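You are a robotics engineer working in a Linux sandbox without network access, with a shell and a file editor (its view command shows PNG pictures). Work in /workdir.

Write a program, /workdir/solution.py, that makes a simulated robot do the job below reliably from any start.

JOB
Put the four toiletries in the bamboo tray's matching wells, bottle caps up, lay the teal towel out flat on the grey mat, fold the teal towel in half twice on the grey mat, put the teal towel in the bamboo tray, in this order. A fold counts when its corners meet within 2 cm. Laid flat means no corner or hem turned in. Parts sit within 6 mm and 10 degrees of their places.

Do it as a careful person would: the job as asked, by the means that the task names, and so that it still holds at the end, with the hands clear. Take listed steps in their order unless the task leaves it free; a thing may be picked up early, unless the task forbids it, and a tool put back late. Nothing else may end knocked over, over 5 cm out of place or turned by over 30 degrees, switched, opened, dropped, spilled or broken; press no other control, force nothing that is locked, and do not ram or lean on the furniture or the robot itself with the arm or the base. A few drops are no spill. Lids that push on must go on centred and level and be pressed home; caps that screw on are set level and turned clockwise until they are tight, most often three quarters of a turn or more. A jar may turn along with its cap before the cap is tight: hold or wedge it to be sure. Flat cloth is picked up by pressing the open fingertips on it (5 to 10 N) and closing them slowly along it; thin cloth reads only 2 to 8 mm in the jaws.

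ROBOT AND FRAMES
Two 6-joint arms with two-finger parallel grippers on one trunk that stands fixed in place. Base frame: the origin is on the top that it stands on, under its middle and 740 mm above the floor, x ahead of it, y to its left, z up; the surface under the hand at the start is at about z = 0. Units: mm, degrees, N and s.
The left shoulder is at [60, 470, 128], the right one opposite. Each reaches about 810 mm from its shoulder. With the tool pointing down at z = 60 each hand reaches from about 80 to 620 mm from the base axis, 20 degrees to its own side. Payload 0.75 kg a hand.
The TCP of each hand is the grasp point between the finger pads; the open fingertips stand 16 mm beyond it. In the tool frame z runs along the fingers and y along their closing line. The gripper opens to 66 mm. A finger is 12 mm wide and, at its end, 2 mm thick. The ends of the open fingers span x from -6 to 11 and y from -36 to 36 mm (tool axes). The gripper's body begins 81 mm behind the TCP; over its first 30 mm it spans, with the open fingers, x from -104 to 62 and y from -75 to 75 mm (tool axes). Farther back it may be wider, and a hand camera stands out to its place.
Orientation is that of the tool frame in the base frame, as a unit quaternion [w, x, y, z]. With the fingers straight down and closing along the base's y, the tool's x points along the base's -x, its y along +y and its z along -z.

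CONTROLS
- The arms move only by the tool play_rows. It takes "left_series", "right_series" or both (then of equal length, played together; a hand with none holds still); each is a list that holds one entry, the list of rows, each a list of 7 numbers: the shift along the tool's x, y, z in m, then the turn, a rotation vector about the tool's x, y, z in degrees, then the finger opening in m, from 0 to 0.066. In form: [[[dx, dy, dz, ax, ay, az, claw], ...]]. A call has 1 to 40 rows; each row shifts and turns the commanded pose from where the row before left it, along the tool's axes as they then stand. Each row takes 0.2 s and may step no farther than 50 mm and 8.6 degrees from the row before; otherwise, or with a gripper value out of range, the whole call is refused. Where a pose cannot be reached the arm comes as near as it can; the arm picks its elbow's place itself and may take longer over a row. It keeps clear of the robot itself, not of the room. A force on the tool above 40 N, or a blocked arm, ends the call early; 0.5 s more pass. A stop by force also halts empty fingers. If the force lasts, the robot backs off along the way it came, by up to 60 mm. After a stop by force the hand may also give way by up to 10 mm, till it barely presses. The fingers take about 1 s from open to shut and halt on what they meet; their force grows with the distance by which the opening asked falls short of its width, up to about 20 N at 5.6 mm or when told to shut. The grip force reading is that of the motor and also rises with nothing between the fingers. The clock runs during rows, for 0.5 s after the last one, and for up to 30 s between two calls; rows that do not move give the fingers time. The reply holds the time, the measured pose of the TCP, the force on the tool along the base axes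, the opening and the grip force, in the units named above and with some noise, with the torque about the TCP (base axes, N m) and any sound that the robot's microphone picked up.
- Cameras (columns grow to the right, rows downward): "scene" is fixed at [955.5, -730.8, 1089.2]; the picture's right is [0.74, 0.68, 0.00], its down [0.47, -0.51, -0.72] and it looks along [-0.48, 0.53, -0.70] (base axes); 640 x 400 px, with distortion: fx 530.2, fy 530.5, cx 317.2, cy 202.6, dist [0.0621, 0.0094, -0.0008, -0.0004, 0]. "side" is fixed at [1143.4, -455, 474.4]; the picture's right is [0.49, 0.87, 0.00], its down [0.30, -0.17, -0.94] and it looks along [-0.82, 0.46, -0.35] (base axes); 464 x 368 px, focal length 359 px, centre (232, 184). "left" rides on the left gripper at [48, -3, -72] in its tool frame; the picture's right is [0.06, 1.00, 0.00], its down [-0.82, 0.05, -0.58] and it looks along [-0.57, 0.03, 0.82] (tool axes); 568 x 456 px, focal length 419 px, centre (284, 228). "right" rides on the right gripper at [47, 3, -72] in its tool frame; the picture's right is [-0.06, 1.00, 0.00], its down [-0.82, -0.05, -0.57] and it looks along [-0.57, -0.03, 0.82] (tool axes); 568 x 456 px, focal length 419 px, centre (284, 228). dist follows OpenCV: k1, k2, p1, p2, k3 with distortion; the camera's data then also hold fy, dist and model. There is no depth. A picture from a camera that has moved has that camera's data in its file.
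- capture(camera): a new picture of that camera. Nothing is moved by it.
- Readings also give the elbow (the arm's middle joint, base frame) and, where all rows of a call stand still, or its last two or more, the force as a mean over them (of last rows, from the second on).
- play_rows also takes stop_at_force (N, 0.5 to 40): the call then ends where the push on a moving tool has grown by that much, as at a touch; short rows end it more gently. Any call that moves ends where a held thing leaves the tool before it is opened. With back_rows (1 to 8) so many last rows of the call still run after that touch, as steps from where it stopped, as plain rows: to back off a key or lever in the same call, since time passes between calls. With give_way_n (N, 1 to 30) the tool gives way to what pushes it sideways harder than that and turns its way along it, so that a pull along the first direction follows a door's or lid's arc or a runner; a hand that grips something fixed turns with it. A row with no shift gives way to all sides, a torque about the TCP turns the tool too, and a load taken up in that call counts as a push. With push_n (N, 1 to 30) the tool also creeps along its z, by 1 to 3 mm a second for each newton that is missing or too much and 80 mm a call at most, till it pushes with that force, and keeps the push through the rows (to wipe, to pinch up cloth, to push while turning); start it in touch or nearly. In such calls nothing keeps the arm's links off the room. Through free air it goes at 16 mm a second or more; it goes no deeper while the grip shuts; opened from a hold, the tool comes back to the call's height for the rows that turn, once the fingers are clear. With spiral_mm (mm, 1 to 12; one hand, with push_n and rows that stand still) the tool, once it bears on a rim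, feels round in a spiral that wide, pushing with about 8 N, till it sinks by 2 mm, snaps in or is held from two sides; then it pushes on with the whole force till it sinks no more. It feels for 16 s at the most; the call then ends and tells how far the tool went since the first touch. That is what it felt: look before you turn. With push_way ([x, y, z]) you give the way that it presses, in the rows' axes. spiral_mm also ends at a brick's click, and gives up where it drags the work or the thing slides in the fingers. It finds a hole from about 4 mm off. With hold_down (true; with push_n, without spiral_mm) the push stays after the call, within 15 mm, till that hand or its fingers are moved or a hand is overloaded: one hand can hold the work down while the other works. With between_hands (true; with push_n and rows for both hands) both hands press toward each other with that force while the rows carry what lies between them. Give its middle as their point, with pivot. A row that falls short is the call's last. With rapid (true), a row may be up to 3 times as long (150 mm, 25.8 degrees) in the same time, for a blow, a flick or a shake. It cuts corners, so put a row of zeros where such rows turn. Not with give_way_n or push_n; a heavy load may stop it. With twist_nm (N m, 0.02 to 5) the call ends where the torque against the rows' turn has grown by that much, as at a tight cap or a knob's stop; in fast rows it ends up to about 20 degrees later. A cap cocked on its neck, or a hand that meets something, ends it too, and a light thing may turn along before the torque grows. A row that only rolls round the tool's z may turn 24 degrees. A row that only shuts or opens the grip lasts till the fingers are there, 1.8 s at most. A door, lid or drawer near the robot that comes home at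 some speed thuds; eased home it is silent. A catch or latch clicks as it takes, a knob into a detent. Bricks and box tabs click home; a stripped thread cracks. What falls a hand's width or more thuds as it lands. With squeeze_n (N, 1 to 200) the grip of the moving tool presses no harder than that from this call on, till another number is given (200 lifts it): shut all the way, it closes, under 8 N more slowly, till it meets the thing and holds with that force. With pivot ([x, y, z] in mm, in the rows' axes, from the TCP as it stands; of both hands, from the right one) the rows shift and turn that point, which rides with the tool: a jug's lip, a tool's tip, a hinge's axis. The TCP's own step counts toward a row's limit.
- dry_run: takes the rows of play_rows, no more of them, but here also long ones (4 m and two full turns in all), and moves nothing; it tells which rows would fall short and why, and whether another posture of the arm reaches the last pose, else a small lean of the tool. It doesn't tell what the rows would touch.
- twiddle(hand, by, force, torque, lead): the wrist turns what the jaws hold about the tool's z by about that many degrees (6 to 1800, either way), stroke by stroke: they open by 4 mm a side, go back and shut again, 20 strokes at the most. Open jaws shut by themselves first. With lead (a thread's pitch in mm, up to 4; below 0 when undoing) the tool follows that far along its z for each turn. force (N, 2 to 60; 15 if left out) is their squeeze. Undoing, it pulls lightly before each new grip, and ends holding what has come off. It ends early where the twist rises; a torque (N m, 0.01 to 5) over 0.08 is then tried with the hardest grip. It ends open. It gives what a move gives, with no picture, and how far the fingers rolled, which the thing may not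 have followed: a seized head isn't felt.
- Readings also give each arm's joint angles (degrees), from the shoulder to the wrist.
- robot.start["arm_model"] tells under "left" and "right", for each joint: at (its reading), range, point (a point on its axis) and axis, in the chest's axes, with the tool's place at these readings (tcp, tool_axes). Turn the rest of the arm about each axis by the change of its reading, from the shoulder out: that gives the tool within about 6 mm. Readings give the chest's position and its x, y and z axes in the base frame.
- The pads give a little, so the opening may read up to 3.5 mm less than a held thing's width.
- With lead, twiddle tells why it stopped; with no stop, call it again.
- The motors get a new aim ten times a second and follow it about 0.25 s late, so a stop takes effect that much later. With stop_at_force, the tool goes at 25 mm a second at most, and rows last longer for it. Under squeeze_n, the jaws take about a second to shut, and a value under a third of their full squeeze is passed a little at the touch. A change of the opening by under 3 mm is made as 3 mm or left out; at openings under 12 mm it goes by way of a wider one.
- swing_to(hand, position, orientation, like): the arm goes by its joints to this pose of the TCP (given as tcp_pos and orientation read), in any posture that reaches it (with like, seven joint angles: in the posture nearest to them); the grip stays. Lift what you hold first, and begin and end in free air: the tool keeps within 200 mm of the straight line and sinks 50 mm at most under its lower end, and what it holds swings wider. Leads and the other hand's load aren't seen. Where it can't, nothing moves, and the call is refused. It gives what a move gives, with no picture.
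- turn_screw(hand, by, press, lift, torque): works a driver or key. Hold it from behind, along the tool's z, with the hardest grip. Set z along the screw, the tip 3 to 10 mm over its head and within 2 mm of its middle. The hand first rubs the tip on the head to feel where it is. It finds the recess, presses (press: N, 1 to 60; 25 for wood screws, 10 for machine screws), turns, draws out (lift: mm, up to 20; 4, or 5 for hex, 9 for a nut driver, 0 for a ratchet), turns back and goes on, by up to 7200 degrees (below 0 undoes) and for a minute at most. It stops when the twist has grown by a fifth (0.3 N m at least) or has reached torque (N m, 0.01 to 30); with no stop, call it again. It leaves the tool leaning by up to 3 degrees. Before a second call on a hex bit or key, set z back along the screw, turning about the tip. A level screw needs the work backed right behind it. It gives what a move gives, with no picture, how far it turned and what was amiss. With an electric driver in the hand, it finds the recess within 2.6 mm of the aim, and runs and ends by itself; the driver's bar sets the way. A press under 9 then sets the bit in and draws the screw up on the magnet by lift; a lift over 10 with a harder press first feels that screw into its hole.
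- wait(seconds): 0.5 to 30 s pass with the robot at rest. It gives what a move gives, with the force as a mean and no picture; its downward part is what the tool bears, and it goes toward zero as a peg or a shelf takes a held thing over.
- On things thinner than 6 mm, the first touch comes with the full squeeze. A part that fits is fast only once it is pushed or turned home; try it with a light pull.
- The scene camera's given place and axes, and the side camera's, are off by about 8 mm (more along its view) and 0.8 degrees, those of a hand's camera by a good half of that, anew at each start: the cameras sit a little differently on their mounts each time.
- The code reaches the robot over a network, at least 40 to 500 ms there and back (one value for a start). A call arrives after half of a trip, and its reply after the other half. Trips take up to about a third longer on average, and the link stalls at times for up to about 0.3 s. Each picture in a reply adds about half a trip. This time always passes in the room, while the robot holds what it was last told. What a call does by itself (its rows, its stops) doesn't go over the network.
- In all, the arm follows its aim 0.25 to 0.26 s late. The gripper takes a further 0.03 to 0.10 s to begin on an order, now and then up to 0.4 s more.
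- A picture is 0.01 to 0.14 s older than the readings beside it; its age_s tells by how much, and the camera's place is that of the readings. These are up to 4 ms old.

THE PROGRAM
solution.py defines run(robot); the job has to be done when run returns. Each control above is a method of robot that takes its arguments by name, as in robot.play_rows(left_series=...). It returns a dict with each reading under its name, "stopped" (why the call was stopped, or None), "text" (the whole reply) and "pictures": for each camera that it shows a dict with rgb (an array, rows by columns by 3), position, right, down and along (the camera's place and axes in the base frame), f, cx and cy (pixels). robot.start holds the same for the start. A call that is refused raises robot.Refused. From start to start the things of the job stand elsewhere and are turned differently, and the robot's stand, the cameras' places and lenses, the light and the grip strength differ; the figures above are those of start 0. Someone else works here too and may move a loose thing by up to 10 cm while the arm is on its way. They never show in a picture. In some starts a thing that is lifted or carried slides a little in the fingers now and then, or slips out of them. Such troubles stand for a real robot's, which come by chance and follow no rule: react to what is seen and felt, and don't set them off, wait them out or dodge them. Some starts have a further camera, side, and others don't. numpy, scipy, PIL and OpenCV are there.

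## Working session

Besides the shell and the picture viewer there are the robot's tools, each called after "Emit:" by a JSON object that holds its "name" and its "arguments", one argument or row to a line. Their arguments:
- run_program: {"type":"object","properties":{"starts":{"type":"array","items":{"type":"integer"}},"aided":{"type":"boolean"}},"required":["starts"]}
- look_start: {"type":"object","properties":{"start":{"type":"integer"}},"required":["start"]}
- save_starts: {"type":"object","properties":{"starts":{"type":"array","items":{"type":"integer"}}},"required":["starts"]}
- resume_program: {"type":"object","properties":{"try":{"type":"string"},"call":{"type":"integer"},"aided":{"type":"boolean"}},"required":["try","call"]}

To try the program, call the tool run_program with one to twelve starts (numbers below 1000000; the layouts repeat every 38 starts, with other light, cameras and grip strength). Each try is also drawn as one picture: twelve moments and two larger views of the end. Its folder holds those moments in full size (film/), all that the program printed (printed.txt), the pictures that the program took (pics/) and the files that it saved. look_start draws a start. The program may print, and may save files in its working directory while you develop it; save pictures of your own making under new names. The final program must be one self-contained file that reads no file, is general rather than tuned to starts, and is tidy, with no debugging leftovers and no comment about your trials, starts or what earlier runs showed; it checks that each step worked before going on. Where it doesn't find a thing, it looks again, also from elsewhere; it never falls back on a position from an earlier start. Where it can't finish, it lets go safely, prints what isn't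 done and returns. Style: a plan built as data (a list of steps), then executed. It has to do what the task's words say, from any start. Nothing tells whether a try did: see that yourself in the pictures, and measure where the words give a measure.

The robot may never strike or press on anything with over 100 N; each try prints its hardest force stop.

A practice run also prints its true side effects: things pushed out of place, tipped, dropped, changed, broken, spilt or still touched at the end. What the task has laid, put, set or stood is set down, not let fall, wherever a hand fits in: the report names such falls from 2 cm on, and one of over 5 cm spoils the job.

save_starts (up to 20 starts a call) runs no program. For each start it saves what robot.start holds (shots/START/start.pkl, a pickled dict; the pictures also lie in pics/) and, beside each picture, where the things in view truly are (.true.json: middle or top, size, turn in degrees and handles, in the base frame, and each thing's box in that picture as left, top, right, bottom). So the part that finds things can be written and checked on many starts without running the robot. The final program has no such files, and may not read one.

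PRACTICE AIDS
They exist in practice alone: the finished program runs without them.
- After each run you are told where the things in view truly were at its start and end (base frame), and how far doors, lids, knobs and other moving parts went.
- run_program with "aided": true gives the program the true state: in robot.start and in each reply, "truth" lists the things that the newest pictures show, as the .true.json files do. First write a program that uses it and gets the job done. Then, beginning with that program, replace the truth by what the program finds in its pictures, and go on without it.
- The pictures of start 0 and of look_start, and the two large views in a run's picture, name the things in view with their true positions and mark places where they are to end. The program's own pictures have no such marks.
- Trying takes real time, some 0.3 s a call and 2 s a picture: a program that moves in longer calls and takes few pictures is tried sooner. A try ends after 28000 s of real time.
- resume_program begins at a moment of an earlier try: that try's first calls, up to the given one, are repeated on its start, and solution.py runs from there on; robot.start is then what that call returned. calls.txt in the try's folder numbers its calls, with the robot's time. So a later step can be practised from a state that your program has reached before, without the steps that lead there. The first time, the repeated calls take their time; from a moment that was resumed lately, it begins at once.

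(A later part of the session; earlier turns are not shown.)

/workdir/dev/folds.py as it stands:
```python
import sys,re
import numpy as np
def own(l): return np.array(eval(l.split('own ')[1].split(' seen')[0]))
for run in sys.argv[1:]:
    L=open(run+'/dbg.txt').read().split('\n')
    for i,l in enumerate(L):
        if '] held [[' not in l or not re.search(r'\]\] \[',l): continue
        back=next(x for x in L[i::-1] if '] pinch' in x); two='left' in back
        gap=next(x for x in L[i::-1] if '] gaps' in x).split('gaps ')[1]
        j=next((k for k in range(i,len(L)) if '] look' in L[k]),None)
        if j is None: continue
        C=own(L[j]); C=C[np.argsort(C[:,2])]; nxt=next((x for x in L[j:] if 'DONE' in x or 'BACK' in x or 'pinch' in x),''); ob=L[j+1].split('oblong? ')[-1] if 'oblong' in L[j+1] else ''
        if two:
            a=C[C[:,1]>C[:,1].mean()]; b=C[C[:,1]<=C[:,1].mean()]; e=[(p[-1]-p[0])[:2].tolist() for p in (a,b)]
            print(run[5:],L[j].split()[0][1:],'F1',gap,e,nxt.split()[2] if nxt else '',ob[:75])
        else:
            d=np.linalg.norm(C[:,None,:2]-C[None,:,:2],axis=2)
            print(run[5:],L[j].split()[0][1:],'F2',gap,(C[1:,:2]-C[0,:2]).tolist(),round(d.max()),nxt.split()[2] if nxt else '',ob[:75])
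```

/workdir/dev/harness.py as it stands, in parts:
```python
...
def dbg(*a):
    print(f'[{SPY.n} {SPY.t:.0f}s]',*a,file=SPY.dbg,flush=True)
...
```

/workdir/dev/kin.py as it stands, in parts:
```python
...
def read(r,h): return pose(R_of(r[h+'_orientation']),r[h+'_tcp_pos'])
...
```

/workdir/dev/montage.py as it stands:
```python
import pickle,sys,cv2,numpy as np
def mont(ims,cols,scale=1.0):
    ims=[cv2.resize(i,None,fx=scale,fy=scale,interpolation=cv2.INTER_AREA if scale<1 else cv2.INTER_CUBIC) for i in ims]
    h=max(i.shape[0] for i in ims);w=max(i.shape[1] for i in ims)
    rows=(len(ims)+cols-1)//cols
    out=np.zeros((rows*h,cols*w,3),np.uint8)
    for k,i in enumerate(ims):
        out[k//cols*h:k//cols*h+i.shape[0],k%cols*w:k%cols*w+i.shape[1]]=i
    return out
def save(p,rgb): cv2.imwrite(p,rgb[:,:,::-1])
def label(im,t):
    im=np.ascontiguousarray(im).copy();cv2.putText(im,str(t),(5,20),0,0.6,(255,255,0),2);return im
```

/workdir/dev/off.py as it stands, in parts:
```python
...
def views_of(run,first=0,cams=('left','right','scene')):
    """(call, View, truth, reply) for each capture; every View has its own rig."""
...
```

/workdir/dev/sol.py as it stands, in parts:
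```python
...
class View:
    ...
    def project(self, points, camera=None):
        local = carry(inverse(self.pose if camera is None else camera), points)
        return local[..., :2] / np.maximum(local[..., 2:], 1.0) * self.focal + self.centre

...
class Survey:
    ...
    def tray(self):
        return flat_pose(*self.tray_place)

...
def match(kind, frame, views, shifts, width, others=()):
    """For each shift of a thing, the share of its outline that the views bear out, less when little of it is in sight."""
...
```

Emit:
{"name": "run_program", "arguments": {
  "starts": [50,51,52,53,54,55,56,57,58,59,60,61],
  "aided": true
}}

```text
start 50: the program ran to its end; ended at 684 s after 388 calls; force stops 1, the hardest at 40 N; side effects: none; picture: runs/035_start50/film.png
truly, at the start (base frame, mm): boxed soap middle [522.0, 299.0, 11.0], turned -1.0 degrees; toothpaste carton middle [570.0, 363.0, 38.0], turned 164.0 degrees; little shampoo bottle middle [579.0, 417.0, 39.0], turned -163.0 degrees; little shampoo bottle middle [509.0, 385.0, 39.0], turned -173.0 degrees; teal towel middle [328.0, -377.0, 20.0], its own corners [[341.0, -417.0, 3.0], [249.0, -453.0, 5.0], [346.0, -240.0, 3.0], [463.0, -390.0, 3.0]], 32% lying open; grey mat top [385.0, -30.0, 0.0], turned 90.0 degrees; bamboo tray top [338.0, 391.0, 6.0], turned 90.0 degrees; bamboo tray middle [338.0, 360.0, 12.0], turned 90.0 degrees
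truly, at the end (base frame, mm): boxed soap middle [423.0, 259.0, 27.0], turned -90.0 degrees; toothpaste carton middle [347.0, 259.0, 44.0], turned 90.0 degrees; little shampoo bottle middle [293.0, 259.0, 45.0], turned 123.0 degrees; little shampoo bottle middle [237.0, 259.0, 45.0], turned 112.0 degrees; teal towel middle [327.0, 406.0, 21.0], its own corners [[230.0, 332.0, 9.0], [231.0, 349.0, 9.0], [240.0, 322.0, 21.0], [235.0, 324.0, 14.0]], 26% lying open; grey mat top [385.0, -30.0, 0.0], turned 90.0 degrees; bamboo tray top [338.0, 391.0, 6.0], turned 90.0 degrees; bamboo tray middle [338.0, 360.0, 12.0], turned 90.0 degrees
done: find the mat and the tray
done: put the toiletries in their wells
lay the towel out flat on the mat: stopped in row 4 (right hand): the force on the tool passed its limit at 40 N (the readings are from after the stop); the commanded pose is now the measured one
lay the towel out flat on the mat: stopped in row 18 (right hand): the held thing left the tool; the commanded pose is now the measured one
lay the towel out flat on the mat: the fingers hold more than one layer
done: lay the towel out flat on the mat
done: fold the towel in half
done: fold the towel in half again
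done: put the towel in the tray
done: leave the toiletries in their wells

start 51: the program ran to its end; ended at 863 s after 378 calls; force stops 0; side effects: none; picture: runs/035_start51/film.png
truly, at the start (base frame, mm): boxed soap middle [555.0, 222.0, 11.0], turned -180.0 degrees; toothpaste carton middle [534.0, 308.0, 38.0], turned -19.0 degrees; little shampoo bottle middle [551.0, 422.0, 39.0], turned -107.0 degrees; little shampoo bottle middle [561.0, 492.0, 39.0], turned 123.0 degrees; teal towel middle [414.0, -422.0, 20.0], its own corners [[439.0, -445.0, 2.0], [372.0, -528.0, 14.0], [358.0, -302.0, 3.0], [548.0, -373.0, 3.0]], 33% lying open; grey mat top [385.0, -30.0, 0.0], turned 90.0 degrees; bamboo tray top [338.0, 391.0, 6.0], turned 90.0 degrees; bamboo tray middle [338.0, 360.0, 12.0], turned 90.0 degrees
truly, at the end (base frame, mm): boxed soap middle [422.0, 259.0, 27.0], turned 90.0 degrees; toothpaste carton middle [347.0, 258.0, 44.0], turned -90.0 degrees; little shampoo bottle middle [236.0, 258.0, 45.0], turned -135.0 degrees; little shampoo bottle middle [294.0, 258.0, 45.0], turned 109.0 degrees; teal towel middle [318.0, -29.0, 6.0], its own corners [[243.0, 174.0, 3.0], [243.0, 177.0, 8.0], [260.0, -234.0, 17.0], [263.0, -243.0, 3.0]], 51% lying open; grey mat top [385.0, -30.0, 0.0], turned 90.0 degrees; bamboo tray top [338.0, 391.0, 6.0], turned 90.0 degrees; bamboo tray middle [338.0, 360.0, 12.0], turned 90.0 degrees
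done: find the mat and the tray
done: put the toiletries in their wells
lay the towel out flat on the mat: stopped in row 3 (right hand): the held thing left the tool; the commanded pose is now the measured one
lay the towel out flat on the mat: stopped in row 3 (right hand): the held thing left the tool; the commanded pose is now the measured one
done: lay the towel out flat on the mat
done: fold the towel in half

start 52: the program ran to its end; ended at 893 s after 460 calls; force stops 0; side effects: none; picture: runs/035_start52/film.png
truly, at the start (base frame, mm): boxed soap middle [548.0, 263.0, 11.0], turned -179.0 degrees; toothpaste carton middle [512.0, 335.0, 38.0], turned -106.0 degrees; little shampoo bottle middle [569.0, 342.0, 39.0], turned -5.0 degrees; little shampoo bottle middle [540.0, 421.0, 39.0], turned -162.0 degrees; teal towel middle [420.0, -324.0, 20.0], its own corners [[441.0, -356.0, 2.0], [377.0, -429.0, 8.0], [354.0, -182.0, 3.0], [546.0, -299.0, 3.0]], 33% lying open; grey mat top [385.0, -30.0, 0.0], turned 90.0 degrees; bamboo tray top [338.0, 391.0, 6.0], turned 90.0 degrees; bamboo tray middle [338.0, 360.0, 12.0], turned 90.0 degrees
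truly, at the end (base frame, mm): boxed soap middle [424.0, 260.0, 27.0], turned 90.0 degrees; toothpaste carton middle [346.0, 259.0, 44.0], turned -90.0 degrees; little shampoo bottle middle [236.0, 258.0, 45.0], turned -35.0 degrees; little shampoo bottle middle [294.0, 258.0, 45.0], turned 152.0 degrees; teal towel middle [374.0, -29.0, 3.0], its own corners [[225.0, 176.0, 3.0], [509.0, 182.0, 4.0], [516.0, -236.0, 3.0], [230.0, -232.0, 3.0]], 100% lying open; grey mat top [385.0, -30.0, 0.0], turned 90.0 degrees; bamboo tray top [338.0, 391.0, 6.0], turned 90.0 degrees; bamboo tray middle [338.0, 360.0, 12.0], turned 90.0 degrees
done: find the mat and the tray
done: put the toiletries in their wells
lay the towel out flat on the mat: the fingers hold more than one layer
done: lay the towel out flat on the mat
done: fold the towel in half
done: fold the towel in half again
to do again: fold the towel in half again
to do again: fold the towel in half
to do again: lay the towel out flat on the mat
lay the towel out flat on the mat: the fingers hold more than one layer
done: lay the towel out flat on the mat

start 53: the program ran to its end; ended at 883 s after 441 calls; force stops 1, the hardest at 40 N; side effects: none; picture: runs/035_start53/film.png
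truly, at the start (base frame, mm): boxed soap middle [558.0, 245.0, 11.0], turned 129.0 degrees; toothpaste carton middle [535.0, 377.0, 38.0], turned -65.0 degrees; little shampoo bottle middle [541.0, 574.0, 39.0], turned -134.0 degrees; little shampoo bottle middle [551.0, 453.0, 39.0], turned -52.0 degrees; teal towel middle [368.0, -375.0, 20.0], its own corners [[407.0, -400.0, 3.0], [326.0, -482.0, 14.0], [319.0, -255.0, 3.0], [500.0, -320.0, 3.0]], 32% lying open; grey mat top [385.0, -30.0, 0.0], turned 90.0 degrees; bamboo tray top [338.0, 391.0, 6.0], turned 90.0 degrees; bamboo tray middle [338.0, 360.0, 12.0], turned 90.0 degrees
truly, at the end (base frame, mm): boxed soap middle [420.0, 259.0, 27.0], turned 90.0 degrees; toothpaste carton middle [346.0, 259.0, 44.0], turned -90.0 degrees; little shampoo bottle middle [292.0, 258.0, 45.0], turned 136.0 degrees; little shampoo bottle middle [236.0, 258.0, 45.0], turned -98.0 degrees; teal towel middle [312.0, -29.0, 7.0], its own corners [[239.0, 179.0, 16.0], [239.0, 176.0, 3.0], [252.0, -241.0, 3.0], [244.0, -231.0, 14.0]], 52% lying open; grey mat top [385.0, -30.0, 0.0], turned 90.0 degrees; bamboo tray top [338.0, 391.0, 6.0], turned 90.0 degrees; bamboo tray middle [338.0, 360.0, 12.0], turned 90.0 degrees
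done: find the mat and the tray
done: put the toiletries in their wells
done: lay the towel out flat on the mat
done: fold the towel in half
done: fold the towel in half again
to do again: fold the towel in half again
to do again: fold the towel in half
to do again: lay the towel out flat on the mat
lay the towel out flat on the mat: the fingers hold more than one layer
lay the towel out flat on the mat: the fingers hold more than one layer
lay the towel out flat on the mat: stopped in row 7 (right hand): the force on the tool passed its limit at 40 N (the readings are from after the stop); the commanded pose is now the measured one
done: lay the towel out flat on the mat
done: fold the towel in half

start 54: the program ran to its end; ended at 852 s after 467 calls; force stops 0; side effects: none; picture: runs/035_start54/film.png
truly, at the start (base frame, mm): boxed soap middle [571.0, 288.0, 11.0], turned -166.0 degrees; toothpaste carton middle [597.0, 462.0, 38.0], turned -74.0 degrees; little shampoo bottle middle [620.0, 177.0, 39.0], turned 121.0 degrees; little shampoo bottle middle [561.0, 383.0, 39.0], turned 68.0 degrees; teal towel middle [479.0, -379.0, 20.0], its own corners [[504.0, -406.0, 3.0], [422.0, -474.0, 7.0], [441.0, -225.0, 3.0], [621.0, -367.0, 3.0]], 32% lying open; grey mat top [435.0, -30.0, 0.0], turned 90.0 degrees; bamboo tray top [388.0, 391.0, 6.0], turned 90.0 degrees; bamboo tray middle [388.0, 360.0, 12.0], turned 90.0 degrees
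truly, at the end (base frame, mm): boxed soap middle [471.0, 258.0, 27.0], turned 90.0 degrees; toothpaste carton middle [397.0, 258.0, 44.0], turned -90.0 degrees; little shampoo bottle middle [344.0, 259.0, 45.0], turned -45.0 degrees; little shampoo bottle middle [287.0, 257.0, 45.0], turned 23.0 degrees; teal towel middle [372.0, -47.0, 13.0], its own corners [[299.0, 53.0, 13.0], [308.0, 51.0, 21.0], [305.0, 47.0, 3.0], [308.0, 51.0, 10.0]], 26% lying open; grey mat top [435.0, -30.0, 0.0], turned 90.0 degrees; bamboo tray top [388.0, 391.0, 6.0], turned 90.0 degrees; bamboo tray middle [388.0, 360.0, 12.0], turned 90.0 degrees
done: find the mat and the tray
done: put the toiletries in their wells
done: lay the towel out flat on the mat
done: fold the towel in half
done: fold the towel in half again
to do again: fold the towel in half again
to do again: fold the towel in half
to do again: lay the towel out flat on the mat
done: lay the towel out flat on the mat
done: fold the towel in half
done: fold the towel in half again

start 55: the program ran to its end; ended at 478 s after 284 calls; force stops 0; side effects: none; picture: runs/035_start55/film.png
truly, at the start (base frame, mm): boxed soap middle [573.0, 166.0, 11.0], turned 67.0 degrees; toothpaste carton middle [598.0, 327.0, 38.0], turned -10.0 degrees; little shampoo bottle middle [593.0, 430.0, 39.0], turned -84.0 degrees; little shampoo bottle middle [615.0, 261.0, 39.0], turned -2.0 degrees; teal towel middle [383.0, -447.0, 20.0], its own corners [[409.0, -480.0, 3.0], [339.0, -554.0, 7.0], [323.0, -324.0, 3.0], [531.0, -405.0, 3.0]], 36% lying open; grey mat top [435.0, -80.0, 0.0], turned 90.0 degrees; bamboo tray top [388.0, 341.0, 6.0], turned 90.0 degrees; bamboo tray middle [388.0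, 310.0, 12.0], turned 90.0 degrees
truly, at the end (base frame, mm): boxed soap middle [471.0, 208.0, 27.0], turned -90.0 degrees; toothpaste carton middle [397.0, 208.0, 44.0], turned -90.0 degrees; little shampoo bottle middle [342.0, 208.0, 45.0], turned -114.0 degrees; little shampoo bottle middle [287.0, 208.0, 45.0], turned -18.0 degrees; teal towel middle [375.0, 352.0, 20.0], its own corners [[281.0, 281.0, 9.0], [277.0, 282.0, 14.0], [279.0, 273.0, 19.0], [285.0, 275.0, 31.0]], 25% lying open; grey mat top [435.0, -80.0, 0.0], turned 90.0 degrees; bamboo tray top [388.0, 341.0, 6.0], turned 90.0 degrees; bamboo tray middle [388.0, 310.0, 12.0], turned 90.0 degrees; tea service leaflet middle [-176.0, -40.0, 133.0], turned -90.0 degrees
done: find the mat and the tray
done: put the toiletries in their wells
done: lay the towel out flat on the mat
done: fold the towel in half
done: fold the towel in half again
done: put the towel in the tray
done: leave the toiletries in their wells

start 56: the program ran to its end; ended at 856 s after 479 calls; force stops 0; side effects: none; picture: runs/035_start56/film.png
truly, at the start (base frame, mm): boxed soap middle [590.0, 323.0, 11.0], turned -71.0 degrees; toothpaste carton middle [564.0, 557.0, 38.0], turned -123.0 degrees; little shampoo bottle middle [568.0, 424.0, 39.0], turned 43.0 degrees; little shampoo bottle middle [627.0, 421.0, 39.0], turned -91.0 degrees; teal towel middle [460.0, -328.0, 20.0], its own corners [[494.0, -359.0, 3.0], [412.0, -432.0, 10.0], [410.0, -202.0, 3.0], [600.0, -278.0, 3.0]], 33% lying open; grey mat top [435.0, 20.0, 0.0], turned 90.0 degrees; bamboo tray top [388.0, 441.0, 6.0], turned 90.0 degrees; bamboo tray middle [388.0, 410.0, 12.0], turned 90.0 degrees
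truly, at the end (base frame, mm): boxed soap middle [473.0, 309.0, 27.0], turned -90.0 degrees; toothpaste carton middle [396.0, 309.0, 44.0], turned -90.0 degrees; little shampoo bottle middle [287.0, 309.0, 45.0], turned 43.0 degrees; little shampoo bottle middle [343.0, 309.0, 45.0], turned -121.0 degrees; teal towel middle [436.0, -43.0, 6.0], its own corners [[493.0, 208.0, 24.0], [290.0, 48.0, 3.0], [515.0, -291.0, 16.0], [290.0, -138.0, 3.0]], 59% lying open; grey mat top [435.0, 20.0, 0.0], turned 90.0 degrees; bamboo tray top [389.0, 441.0, 6.0], turned 90.0 degrees; bamboo tray middle [389.0, 410.0, 12.0], turned 90.0 degrees; tea service leaflet middle [-176.0, 60.0, 133.0], turned -90.0 degrees
done: find the mat and the tray
done: put the toiletries in their wells
lay the towel out flat on the mat: the fingers hold more than one layer
lay the towel out flat on the mat: the fingers hold more than one layer
done: lay the towel out flat on the mat
done: fold the towel in half
done: fold the towel in half again
to do again: fold the towel in half again
to do again: fold the towel in half
to do again: lay the towel out flat on the mat

start 57: the program ran to its end; ended at 880 s after 486 calls; force stops 0; side effects: none; picture: runs/035_start57/film.png
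truly, at the start (base frame, mm): boxed soap middle [538.0, 274.0, 11.0], turned -163.0 degrees; toothpaste carton middle [549.0, 423.0, 38.0], turned -18.0 degrees; little shampoo bottle middle [559.0, 560.0, 39.0], turned -107.0 degrees; little shampoo bottle middle [378.0, 626.0, 39.0], turned 42.0 degrees; teal towel middle [346.0, -261.0, 19.0], its own corners [[379.0, -282.0, 2.0], [318.0, -373.0, 10.0], [296.0, -141.0, 3.0], [473.0, -186.0, 3.0]], 33% lying open; grey mat top [385.0, 20.0, 0.0], turned 90.0 degrees; bamboo tray top [338.0, 441.0, 6.0], turned 90.0 degrees; bamboo tray middle [338.0, 410.0, 12.0], turned 90.0 degrees
truly, at the end (base frame, mm): boxed soap middle [423.0, 309.0, 27.0], turned 90.0 degrees; toothpaste carton middle [347.0, 308.0, 44.0], turned -90.0 degrees; little shampoo bottle middle [235.0, 309.0, 45.0], turned -152.0 degrees; little shampoo bottle middle [294.0, 309.0, 45.0], turned -47.0 degrees; teal towel middle [378.0, 47.0, 25.0], its own corners [[351.0, 89.0, 14.0], [439.0, 187.0, 19.0], [328.0, -27.0, 3.0], [323.0, 62.0, 3.0]], 24% lying open; grey mat top [385.0, 20.0, 0.0], turned 90.0 degrees; bamboo tray top [338.0, 441.0, 6.0], turned 90.0 degrees; bamboo tray middle [338.0, 410.0, 12.0], turned 90.0 degrees
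done: find the mat and the tray
done: put the toiletries in their wells
lay the towel out flat on the mat: the fingers hold more than one layer
done: lay the towel out flat on the mat
done: fold the towel in half
done: fold the towel in half again
to do again: fold the towel in half again
to do again: fold the towel in half
to do again: lay the towel out flat on the mat
done: lay the towel out flat on the mat
done: fold the towel in half
done: fold the towel in half again
to do again: fold the towel in half again
to do again: fold the towel in half
to do again: lay the towel out flat on the mat

start 58: the program ran to its end; ended at 862 s after 428 calls; force stops 0; side effects: none; picture: runs/035_start58/film.png
truly, at the start (base frame, mm): boxed soap middle [569.0, 210.0, 11.0], turned -12.0 degrees; toothpaste carton middle [573.0, 290.0, 38.0], turned 55.0 degrees; little shampoo bottle middle [591.0, 417.0, 39.0], turned 145.0 degrees; little shampoo bottle middle [561.0, 483.0, 39.0], turned 151.0 degrees; teal towel middle [461.0, -415.0, 21.0], its own corners [[496.0, -434.0, 3.0], [441.0, -525.0, 9.0], [397.0, -298.0, 3.0], [582.0, -345.0, 3.0]], 31% lying open; grey mat top [435.0, -80.0, 0.0], turned 90.0 degrees; bamboo tray top [388.0, 341.0, 6.0], turned 90.0 degrees; bamboo tray middle [388.0, 310.0, 12.0], turned 90.0 degrees
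truly, at the end (base frame, mm): boxed soap middle [472.0, 208.0, 27.0], turned -90.0 degrees; toothpaste carton middle [397.0, 210.0, 44.0], turned 90.0 degrees; little shampoo bottle middle [287.0, 210.0, 45.0], turned 114.0 degrees; little shampoo bottle middle [344.0, 207.0, 45.0], turned 61.0 degrees; teal towel middle [363.0, -125.0, 12.0], its own corners [[488.0, -29.0, 9.0], [290.0, 109.0, 3.0], [490.0, -228.0, 3.0], [302.0, -351.0, 8.0]], 51% lying open; grey mat top [435.0, -80.0, 0.0], turned 90.0 degrees; bamboo tray top [388.0, 341.0, 6.0], turned 90.0 degrees; bamboo tray middle [388.0, 310.0, 12.0], turned 90.0 degrees
done: find the mat and the tray
done: put the toiletries in their wells
done: lay the towel out flat on the mat
done: fold the towel in half
done: fold the towel in half again
to do again: fold the towel in half again
to do again: fold the towel in half
to do again: lay the towel out flat on the mat
lay the towel out flat on the mat: the fingers hold more than one layer
lay the towel out flat on the mat: stopped in row 3 (right hand): the held thing left the tool; the commanded pose is now the measured one
lay the towel out flat on the mat: the fingers hold more than one layer
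lay the towel out flat on the mat: the fingers hold more than one layer

start 59: the program ran to its end; ended at 866 s after 462 calls; force stops 0; side effects: none; picture: runs/035_start59/film.png
truly, at the start (base frame, mm): boxed soap middle [604.0, 229.0, 11.0], turned 127.0 degrees; toothpaste carton middle [572.0, 313.0, 38.0], turned 72.0 degrees; little shampoo bottle middle [508.0, 560.0, 39.0], turned -158.0 degrees; little shampoo bottle middle [599.0, 508.0, 39.0], turned 91.0 degrees; teal towel middle [459.0, -411.0, 21.0], its own corners [[496.0, -436.0, 3.0], [427.0, -521.0, 13.0], [416.0, -291.0, 3.0], [595.0, -363.0, 3.0]], 31% lying open; grey mat top [435.0, -30.0, 0.0], turned 90.0 degrees; bamboo tray top [388.0, 391.0, 6.0], turned 90.0 degrees; bamboo tray middle [388.0, 360.0, 12.0], turned 90.0 degrees
truly, at the end (base frame, mm): boxed soap middle [472.0, 258.0, 27.0], turned 90.0 degrees; toothpaste carton middle [397.0, 259.0, 44.0], turned 90.0 degrees; little shampoo bottle middle [345.0, 259.0, 45.0], turned 134.0 degrees; little shampoo bottle middle [286.0, 259.0, 45.0], turned 77.0 degrees; teal towel middle [425.0, -29.0, 4.0], its own corners [[566.0, 180.0, 3.0], [281.0, 176.0, 3.0], [278.0, -233.0, 3.0], [522.0, -231.0, 3.0]], 98% lying open; grey mat top [435.0, -30.0, 0.0], turned 90.0 degrees; bamboo tray top [388.0, 391.0, 6.0], turned 90.0 degrees; bamboo tray middle [388.0, 360.0, 12.0], turned 90.0 degrees
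done: find the mat and the tray
done: put the toiletries in their wells
done: lay the towel out flat on the mat
done: fold the towel in half
done: fold the towel in half again
to do again: fold the towel in half again
to do again: fold the towel in half
to do again: lay the towel out flat on the mat

start 60: the program ran to its end; ended at 538 s after 299 calls; force stops 0; side effects: none; picture: runs/035_start60/film.png
truly, at the start (base frame, mm): boxed soap middle [543.0, 278.0, 11.0], turned -138.0 degrees; toothpaste carton middle [511.0, 497.0, 38.0], turned -110.0 degrees; little shampoo bottle middle [442.0, 582.0, 39.0], turned 46.0 degrees; little shampoo bottle middle [538.0, 359.0, 39.0], turned -111.0 degrees; teal towel middle [424.0, -343.0, 20.0], its own corners [[451.0, -366.0, 3.0], [388.0, -448.0, 8.0], [359.0, -223.0, 3.0], [555.0, -296.0, 3.0]], 31% lying open; grey mat top [385.0, -30.0, 0.0], turned 90.0 degrees; bamboo tray top [338.0, 391.0, 6.0], turned 90.0 degrees; bamboo tray middle [338.0, 360.0, 12.0], turned 90.0 degrees
truly, at the end (base frame, mm): boxed soap middle [423.0, 259.0, 27.0], turned -90.0 degrees; toothpaste carton middle [348.0, 258.0, 44.0], turned -90.0 degrees; little shampoo bottle middle [294.0, 259.0, 45.0], turned 0.0 degrees; little shampoo bottle middle [236.0, 259.0, 45.0], turned -137.0 degrees; teal towel middle [323.0, 403.0, 20.0], its own corners [[231.0, 330.0, 9.0], [229.0, 326.0, 15.0], [231.0, 323.0, 21.0], [237.0, 321.0, 30.0]], 25% lying open; grey mat top [385.0, -30.0, 0.0], turned 90.0 degrees; bamboo tray top [338.0, 391.0, 6.0], turned 90.0 degrees; bamboo tray middle [338.0, 360.0, 12.0], turned 90.0 degrees
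done: find the mat and the tray
done: put the toiletries in their wells
done: lay the towel out flat on the mat
done: fold the towel in half
done: fold the towel in half again
done: put the towel in the tray
done: leave the toiletries in their wells

start 61: the program ran to its end; ended at 851 s after 460 calls; force stops 1, the hardest at 40 N; side effects: none; picture: runs/035_start61/film.png
truly, at the start (base frame, mm): boxed soap middle [590.0, 233.0, 11.0], turned -174.0 degrees; toothpaste carton middle [599.0, 332.0, 38.0], turned -179.0 degrees; little shampoo bottle middle [566.0, 477.0, 39.0], turned 104.0 degrees; little shampoo bottle middle [583.0, 401.0, 39.0], turned -91.0 degrees; teal towel middle [391.0, -408.0, 20.0], its own corners [[404.0, -452.0, 3.0], [308.0, -484.0, 8.0], [391.0, -258.0, 3.0], [525.0, -431.0, 3.0]], 34% lying open; grey mat top [435.0, -80.0, 0.0], turned 90.0 degrees; bamboo tray top [388.0, 341.0, 6.0], turned 90.0 degrees; bamboo tray middle [388.0, 310.0, 12.0], turned 90.0 degrees
truly, at the end (base frame, mm): boxed soap middle [472.0, 209.0, 27.0], turned 90.0 degrees; toothpaste carton middle [398.0, 208.0, 44.0], turned 90.0 degrees; little shampoo bottle middle [343.0, 209.0, 45.0], turned 89.0 degrees; little shampoo bottle middle [287.0, 207.0, 45.0], turned -121.0 degrees; teal towel middle [340.0, -237.0, 12.0], its own corners [[369.0, -355.0, 3.0], [323.0, -408.0, 10.0], [238.0, -66.0, 8.0], [247.0, -39.0, 6.0]], 42% lying open; grey mat top [435.0, -80.0, 0.0], turned 90.0 degrees; bamboo tray top [388.0, 341.0, 6.0], turned 90.0 degrees; bamboo tray middle [388.0, 310.0, 12.0], turned 90.0 degrees
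done: find the mat and the tray
done: put the toiletries in their wells
lay the towel out flat on the mat: stopped in row 4 (right hand): the force on the tool passed its limit at 40 N (the readings are from after the stop); the commanded pose is now the measured one
done: lay the towel out flat on the mat
done: fold the towel in half
done: fold the towel in half again
to do again: fold the towel in half again
to do again: fold the towel in half
to do again: lay the towel out flat on the mat
lay the towel out flat on the mat: the fingers hold more than one layer
lay the towel out flat on the mat: the fingers hold more than one layer
```

```bash
cd /workdir; cp -r src src_035; cat > dev/packs.py <<'E'
import sys,re; sys.path.insert(0,'/workdir/dev')
import numpy as np, pickle
for run in sys.argv[1:]:
    L=open(run+'/dbg.txt').read().split('\n'); tray=pickle.load(open(run+'/cal.pkl','rb'))['tray']
    for i,l in enumerate(L):
        m=re.match(r'\[(\d+) \d+s\] pinch left (\[[^\]]* 7\.\]) .* (\d+)$',l)
        if m and 'right' not in l:
            rest=L[i:i+18]; gap=next((x for x in rest if 'gaps' in x),'?').split()[-1]
            k=next((j for j,x in enumerate(rest) if 'FAILED' in x or '] held' in x),None)
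            if 'FAILED' in rest[k]: print(run[9:],m[1],m[3],'gap',gap,rest[k]); continue
            held=np.array(eval(rest[k].split('held ')[1])); j=next(j for j in range(i+k,len(L)) if '] look' in L[j]); lk=L[j]; own=np.array(eval(lk.split('own ')[1].split(' seen')[0]))
            o=np.r_[tray[:2].round().astype(int)+[0,31],0]
            d=np.linalg.norm(own[:,None,:2]-own[None,:,:2],axis=2)
            prev=next(x for x in L[i::-1] if 'DONE' in x); 
            print(run[9:],m[1],m[3],'gap',gap,'before',max(eval(prev.split('pairs ')[1])),'end',(own-o)[np.argsort(own[:,2])].tolist(),'max',round(d.max()),'|',lk.split(']')[0][1:].split()[0],L[j+1].split('] ',1)[1][:90])
E
python3 dev/packs.py runs/035_*; python3 dev/folds.py runs/035_*
```

```text
start50 353 0 gap 11.8 before 19 end [[-104, -61, 9], [-103, -44, 9], [-99, -69, 14], [-94, -71, 21]] max 28 | 376 oblong? [127.4 199.6 131.7 185. ] 13.01 [82, 88, 109, 98] [6.  2.8 6.5 1.3] 0.23
start52 339 0 gap 11.5 before 26 end [[-114, -70, 9], [-112, -70, 15], [-113, -71, 22], [-86, -65, 29]] max 28 | 362 oblong? [134.7 218.  136.3 175.6] 10.73 [83, 91, 103, 107] [3.1 4.  3.6 2.6] 0.23
start53 277 0 gap 11.5 before 6 end [[-97, -71, 9], [-96, -71, 15], [-99, -68, 20], [-96, -72, 31]] max 5 | 300 oblong? [139.7 171.4 145.6 177.4] 12.52 [91, 96, 89, 112] [2.  1.2 4.1 0. ] 0.22
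start54 254 0 gap 11.1 before 9 end [[-101, -67, 9], [-110, -69, 13], [-108, -70, 22], [-100, -67, 30]] max 10 | 277 oblong? [135.8 176.2 138.4 183.8] 12.47 [86, 97, 84, 107] [5.6 1.5 5.  0. ] 0.21
start55 249 0 gap 11.6 before 8 end [[-109, -59, 9], [-113, -58, 14], [-111, -67, 19], [-105, -65, 31]] max 11 | 272 oblong? [137.7 201.7 146.7 185.4] 6.44 [91, 93, 98, 101] [0.7 1.3 1.9 1.7] 0.24
start56 378 0 gap 11.8 before 12 end [[-107, -63, 9], [-111, -69, 15], [-113, -68, 22], [-102, -65, 28]] max 11 | 401 oblong? [134.7 188.4 139.6 181.1] 16.68 [84, 93, 90, 99] [2.3 4.  0.9 2.7] 0.21
start57 286 0 gap 11.7 before 11 end [[-101, -71, 9], [-107, -65, 14], [-100, -74, 19], [-100, -73, 26]] max 11 | 309 oblong? [131.7 161.8 143.  175.3] 18.41 [90, 117, 90, 114] [5.2 0.  6.7 0. ] 0.21
start57 442 0 gap 11.9 before 9 end [[-103, -65, 9], [-105, -64, 15], [-100, -71, 18], [-96, -64, 26]] max 9 | 465 oblong? [134.3 185.8 145.1 176.7] 15.75 [86, 97, 97, 120] [4.4 1.2 5.4 0. ] 0.22
start58 262 0 gap 12.3 before 11 end [[-102, -73, 9], [-106, -70, 13], [-106, -71, 23], [-99, -72, 33]] max 7 | 285 oblong? [140.7 175.8 150.3 178.5] 23.3 [88, 92, 88, 112] [5. 0. 3. 0.] 0.22
start59 274 0 gap 10.8 before 10 end [[-94, -71, 9], [-102, -73, 14], [-102, -74, 19], [-92, -74, 26]] max 10 | 297 oblong? [136.8 175.4 141.1 187.4] 8.54 [85, 105, 87, 104] [4.5 1.  3.1 0. ] 0.22
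start60 264 0 gap 12.6 before 7 end [[-108, -60, 9], [-110, -64, 15], [-108, -67, 21], [-102, -69, 30]] max 11 | 287 oblong? [137.  197.5 142.2 178.4] 9.92 [86, 91, 102, 109] [6.2 2.8 1.7 0. ] 0.24
start61 350 0 gap 11.8 before 22 end [[-99, -75, 9], [-102, -76, 15], [-109, -73, 24], [-102, -58, 30]] max 18 | 373 oblong? [144.8 185.4 139.6 176.5] 14.75 [88, 90, 97, 101] [2.7 1.3 2.9 3.5] 0.22
035_start50 321 F1 4.3 4.1 [[-12, 0], [-10, 10]] DONE [413.8 128.4 402.9 138.4] 8.96 [85, 88, 86, 82] [8.2 6.4 6.2 6.5] 0.49
035_start50 344 F2 9.1 [[-12, 0], [-19, -2], [-13, -7]] 19 DONE [204.  146.8 191.6 147.8] 8.68 [86, 93, 88, 88] [2.7 9.1 6.2 2.8] 0.26
035_start51 378 F1 4.0 4.4 [[0, 3], [-3, 9]] DONE [425.4 133.  413.4 144.1] 9.85 [91, 95, 88, 93] [1.9 4.4 4.  3.5] 0.51
035_start52 305 F1 4.1 3.7 [[1, 2], [-4, 9]] DONE [419.6 136.3 416.1 143.5] 9.71 [93, 88, 90, 92] [1.  2.5 3.2 3.9] 0.51
035_start52 330 F2 4.8 [[0, 0], [3, 10], [12, -14]] 26 DONE [213.8 146.2 201.3 137.6] 7.92 [87, 95, 92, 95] [3.9 3.1 5.2 7.3] 0.26
035_start53 246 F1 4.2 8.8 [[0, -1], [0, 11]] DONE [422.7 139.4 417.  140.5] 7.71 [91, 95, 86, 91] [2.8 3.7 4.7 3.5] 0.51
035_start53 268 F2 6.6 [[-2, -1], [0, -1], [-1, -6]] 6 DONE [207.9 139.  196.9 141.3] 7.09 [88, 97, 94, 97] [2.2 6.1 3.9 0.8] 0.25
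035_start53 441 F1 4.2 4.2 [[0, 3], [-8, 10]] DONE [415.7 134.2 417.  144.9] 6.31 [87, 94, 87, 90] [6.1 4.7 4.9 2.6] 0.5
035_start54 223 F1 4.2 4.2 [[2, 4], [-5, 8]] DONE [425.2 133.3 415.  139.6] 7.06 [89, 92, 93, 91] [2.9 3.7 2.6 3.6] 0.5
035_start54 245 F2 9.7 [[1, 3], [-1, -1], [2, -6]] 9 DONE [210.7 147.5 200.2 145. ] 3.05 [91, 95, 93, 90] [3.  3.2 3.2 3.4] 0.26
035_start54 444 F1 4.2 4.2 [[6, 3], [-12, 13]] DONE [403.9 137.8 415.8 140. ] 9.56 [90, 92, 91, 93] [7.6 3.7 4.3 6.2] 0.5
035_start54 467 F2 6.5 [[3, 4], [-6, 6], [3, 4]] 9 DONE [205.9 144.4 192.  143.2] 11.15 [91, 101, 100, 95] [3.5 5.5 6.7 1.1] 0.26
035_start55 218 F1 4.0 4.3 [[1, 1], [-3, 8]] DONE [420.4 130.9 417.5 142.1] 7.73 [92, 98, 86, 93] [2.5 3.3 3.2 2.6] 0.51
035_start55 240 F2 6.6 [[0, 1], [-5, 1], [1, -5]] 8 DONE [208.4 146.  193.2 145.5] 7.34 [90, 100, 89, 93] [3.2 3.7 7.4 1.2] 0.26
035_start56 347 F1 4.2 4.0 [[2, 0], [-9, 8]] DONE [417.8 134.3 415.8 136.5] 6.56 [83, 92, 92, 91] [7.4 4.3 2.  2.6] 0.5
035_start56 369 F2 7.2 [[-2, 0], [0, 4], [6, -6]] 12 DONE [209.1 146.  201.4 145.3] 5.06 [94, 93, 93, 95] [0.4 3.7 3.9 2.8] 0.26
035_start57 255 F1 4.3 4.3 [[3, -1], [-3, 11]] DONE [418.4 132.2 412.8 140.9] 11.85 [89, 95, 87, 95] [1.5 1.1 3.9 3.2] 0.5
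035_start57 277 F2 10.3 [[2, 0], [-5, -8], [-3, -8]] 11 DONE [203.2 148.8 191.4 144.1] 7.0 [93, 94, 86, 96] [2.1 7.2 7.  2.1] 0.26
035_start57 411 F1 4.3 4.3 [[4, -1], [-6, 13]] DONE [418.4 130.9 414.9 140.2] 9.94 [87, 101, 86, 93] [5.2 0.8 4.7 2.2] 0.5
035_start57 433 F2 6.3 [[0, -1], [-6, -7], [1, -7]] 9 DONE [204.8 146.4 188.4 149.1] 7.09 [91, 94, 87, 90] [3.7 7.4 7.9 3.6] 0.26
035_start58 231 F1 4.2 3.3 [[-1, -1], [-2, 9]] DONE [419.7 137.5 416.7 140.4] 5.28 [89, 97, 88, 92] [3.3 3.9 4.8 3. ] 0.51
035_start58 253 F2 4.8 [[-2, 0], [0, -1], [-2, -11]] 11 DONE [208.2 147.9 199.1 141.9] 3.89 [87, 92, 92, 95] [2.  2.6 4.  0.8] 0.25
035_start59 243 F1 4.0 4.0 [[0, 0], [0, 7]] DONE [420.9 135.6 420.1 138.7] 8.98 [93, 92, 89, 93] [1.7 4.3 3.8 2.9] 0.51
035_start59 265 F2 7.0 [[-2, 1], [-4, -2], [-1, -9]] 10 DONE [207.  150.3 199.  145. ] 4.28 [91, 93, 93, 96] [1.7 4.  3.5 1.5] 0.26
035_start60 233 F1 4.2 4.1 [[-1, 0], [0, 9]] DONE [421.9 134.8 418.7 138.4] 7.41 [91, 100, 89, 91] [2.2 2.4 5.3 2.9] 0.51
035_start60 255 F2 6.5 [[-2, 0], [-4, -2], [-3, -6]] 7 DONE [206.1 147.5 198.3 144. ] 3.6 [90, 94, 93, 93] [3.1 5.1 3.1 1.3] 0.25
035_start61 319 F1 3.4 6.5 [[0, -3], [-19, 9]] DONE [414.5 145.4 414.8 137.3] 7.97 [88, 86, 91, 94] [5.5 6.4 3.4 1.4] 0.5
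035_start61 341 F2 9.1 [[0, -2], [4, 7], [22, 0]] 22 DONE [205.8 150.3 201.9 138. ] 8.12 [90, 90, 94, 93] [3.5 4.8 7.1 6. ] 0.26
```

```bash
cd /workdir && cat > dev/packpics.py <<'E'
import sys; sys.path.insert(0,'/workdir/dev')
from off import *
ims=[]
for a in sys.argv[1:]:
    run,c=a.split(':'); c=int(c); V=[v for v in views_of(run,c-14) if v[0]<=c+2 and v[1].camera!='right']
    tray=pickle.load(open(f'/workdir/runs/{run}/cal.pkl','rb'))['tray']
    row=[]
    S=[v for v in V if v[1].camera=='scene']; Lf=[v for v in V if v[1].camera=='left']
    for i,v,t,d in S[:2]+S[-1:]+Lf[-1:]:
        p=v.project(np.array([tray[0],tray[1]+10,60.])); r=100 if v.camera=='scene' else 230
        im=cv2.getRectSubPix(np.clip(v.rgb*1.4,0,255).astype(np.uint8),(2*r,int(1.6*r)),tuple(map(float,p))); row.append(label(cv2.resize(im,(375,300),interpolation=cv2.INTER_CUBIC),f'{a[4:]} {i}'))
    ims.append(np.hstack(row))
save('/workdir/view/b.png',mont(ims,1))
E
python3 dev/packpics.py 035_start53:300 035_start57:309 035_start58:285 035_start55:272; grep -h "hanging\|held" runs/035_start5[3785]/dbg.txt | grep -B1 "held \[\[.*\]\]$" | cut -c1-150
```

```text
[291 562s] hanging [[449, 438, 234], [447, 431, 245], [454, 422, 272], [465, 420, 271]]
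[293 569s] held [[261, 331, 21], [252, 330, 32], [243, 334, 60], [249, 333, 65]]
--
[263 445s] hanging [[501, 388, 235], [500, 384, 243], [501, 370, 262], [514, 373, 273]]
[265 451s] held [[316, 285, 24], [309, 284, 30], [294, 282, 48], [299, 289, 64]]
--
[300 518s] hanging [[457, 463, 270], [463, 467, 269], [445, 482, 240], [445, 480, 248]]
[302 524s] held [[255, 376, 66], [261, 380, 68], [262, 380, 27], [259, 382, 37]]
--
[456 821s] hanging [[456, 467, 273], [464, 476, 275], [452, 486, 240], [454, 483, 249]]
[458 827s] held [[250, 379, 64], [259, 389, 66], [266, 382, 26], [262, 384, 37]]
--
[276 536s] hanging [[499, 387, 232], [498, 378, 244], [507, 369, 270], [515, 370, 268]]
[278 543s] held [[314, 281, 26], [306, 278, 34], [299, 281, 62], [303, 282, 66]]
```

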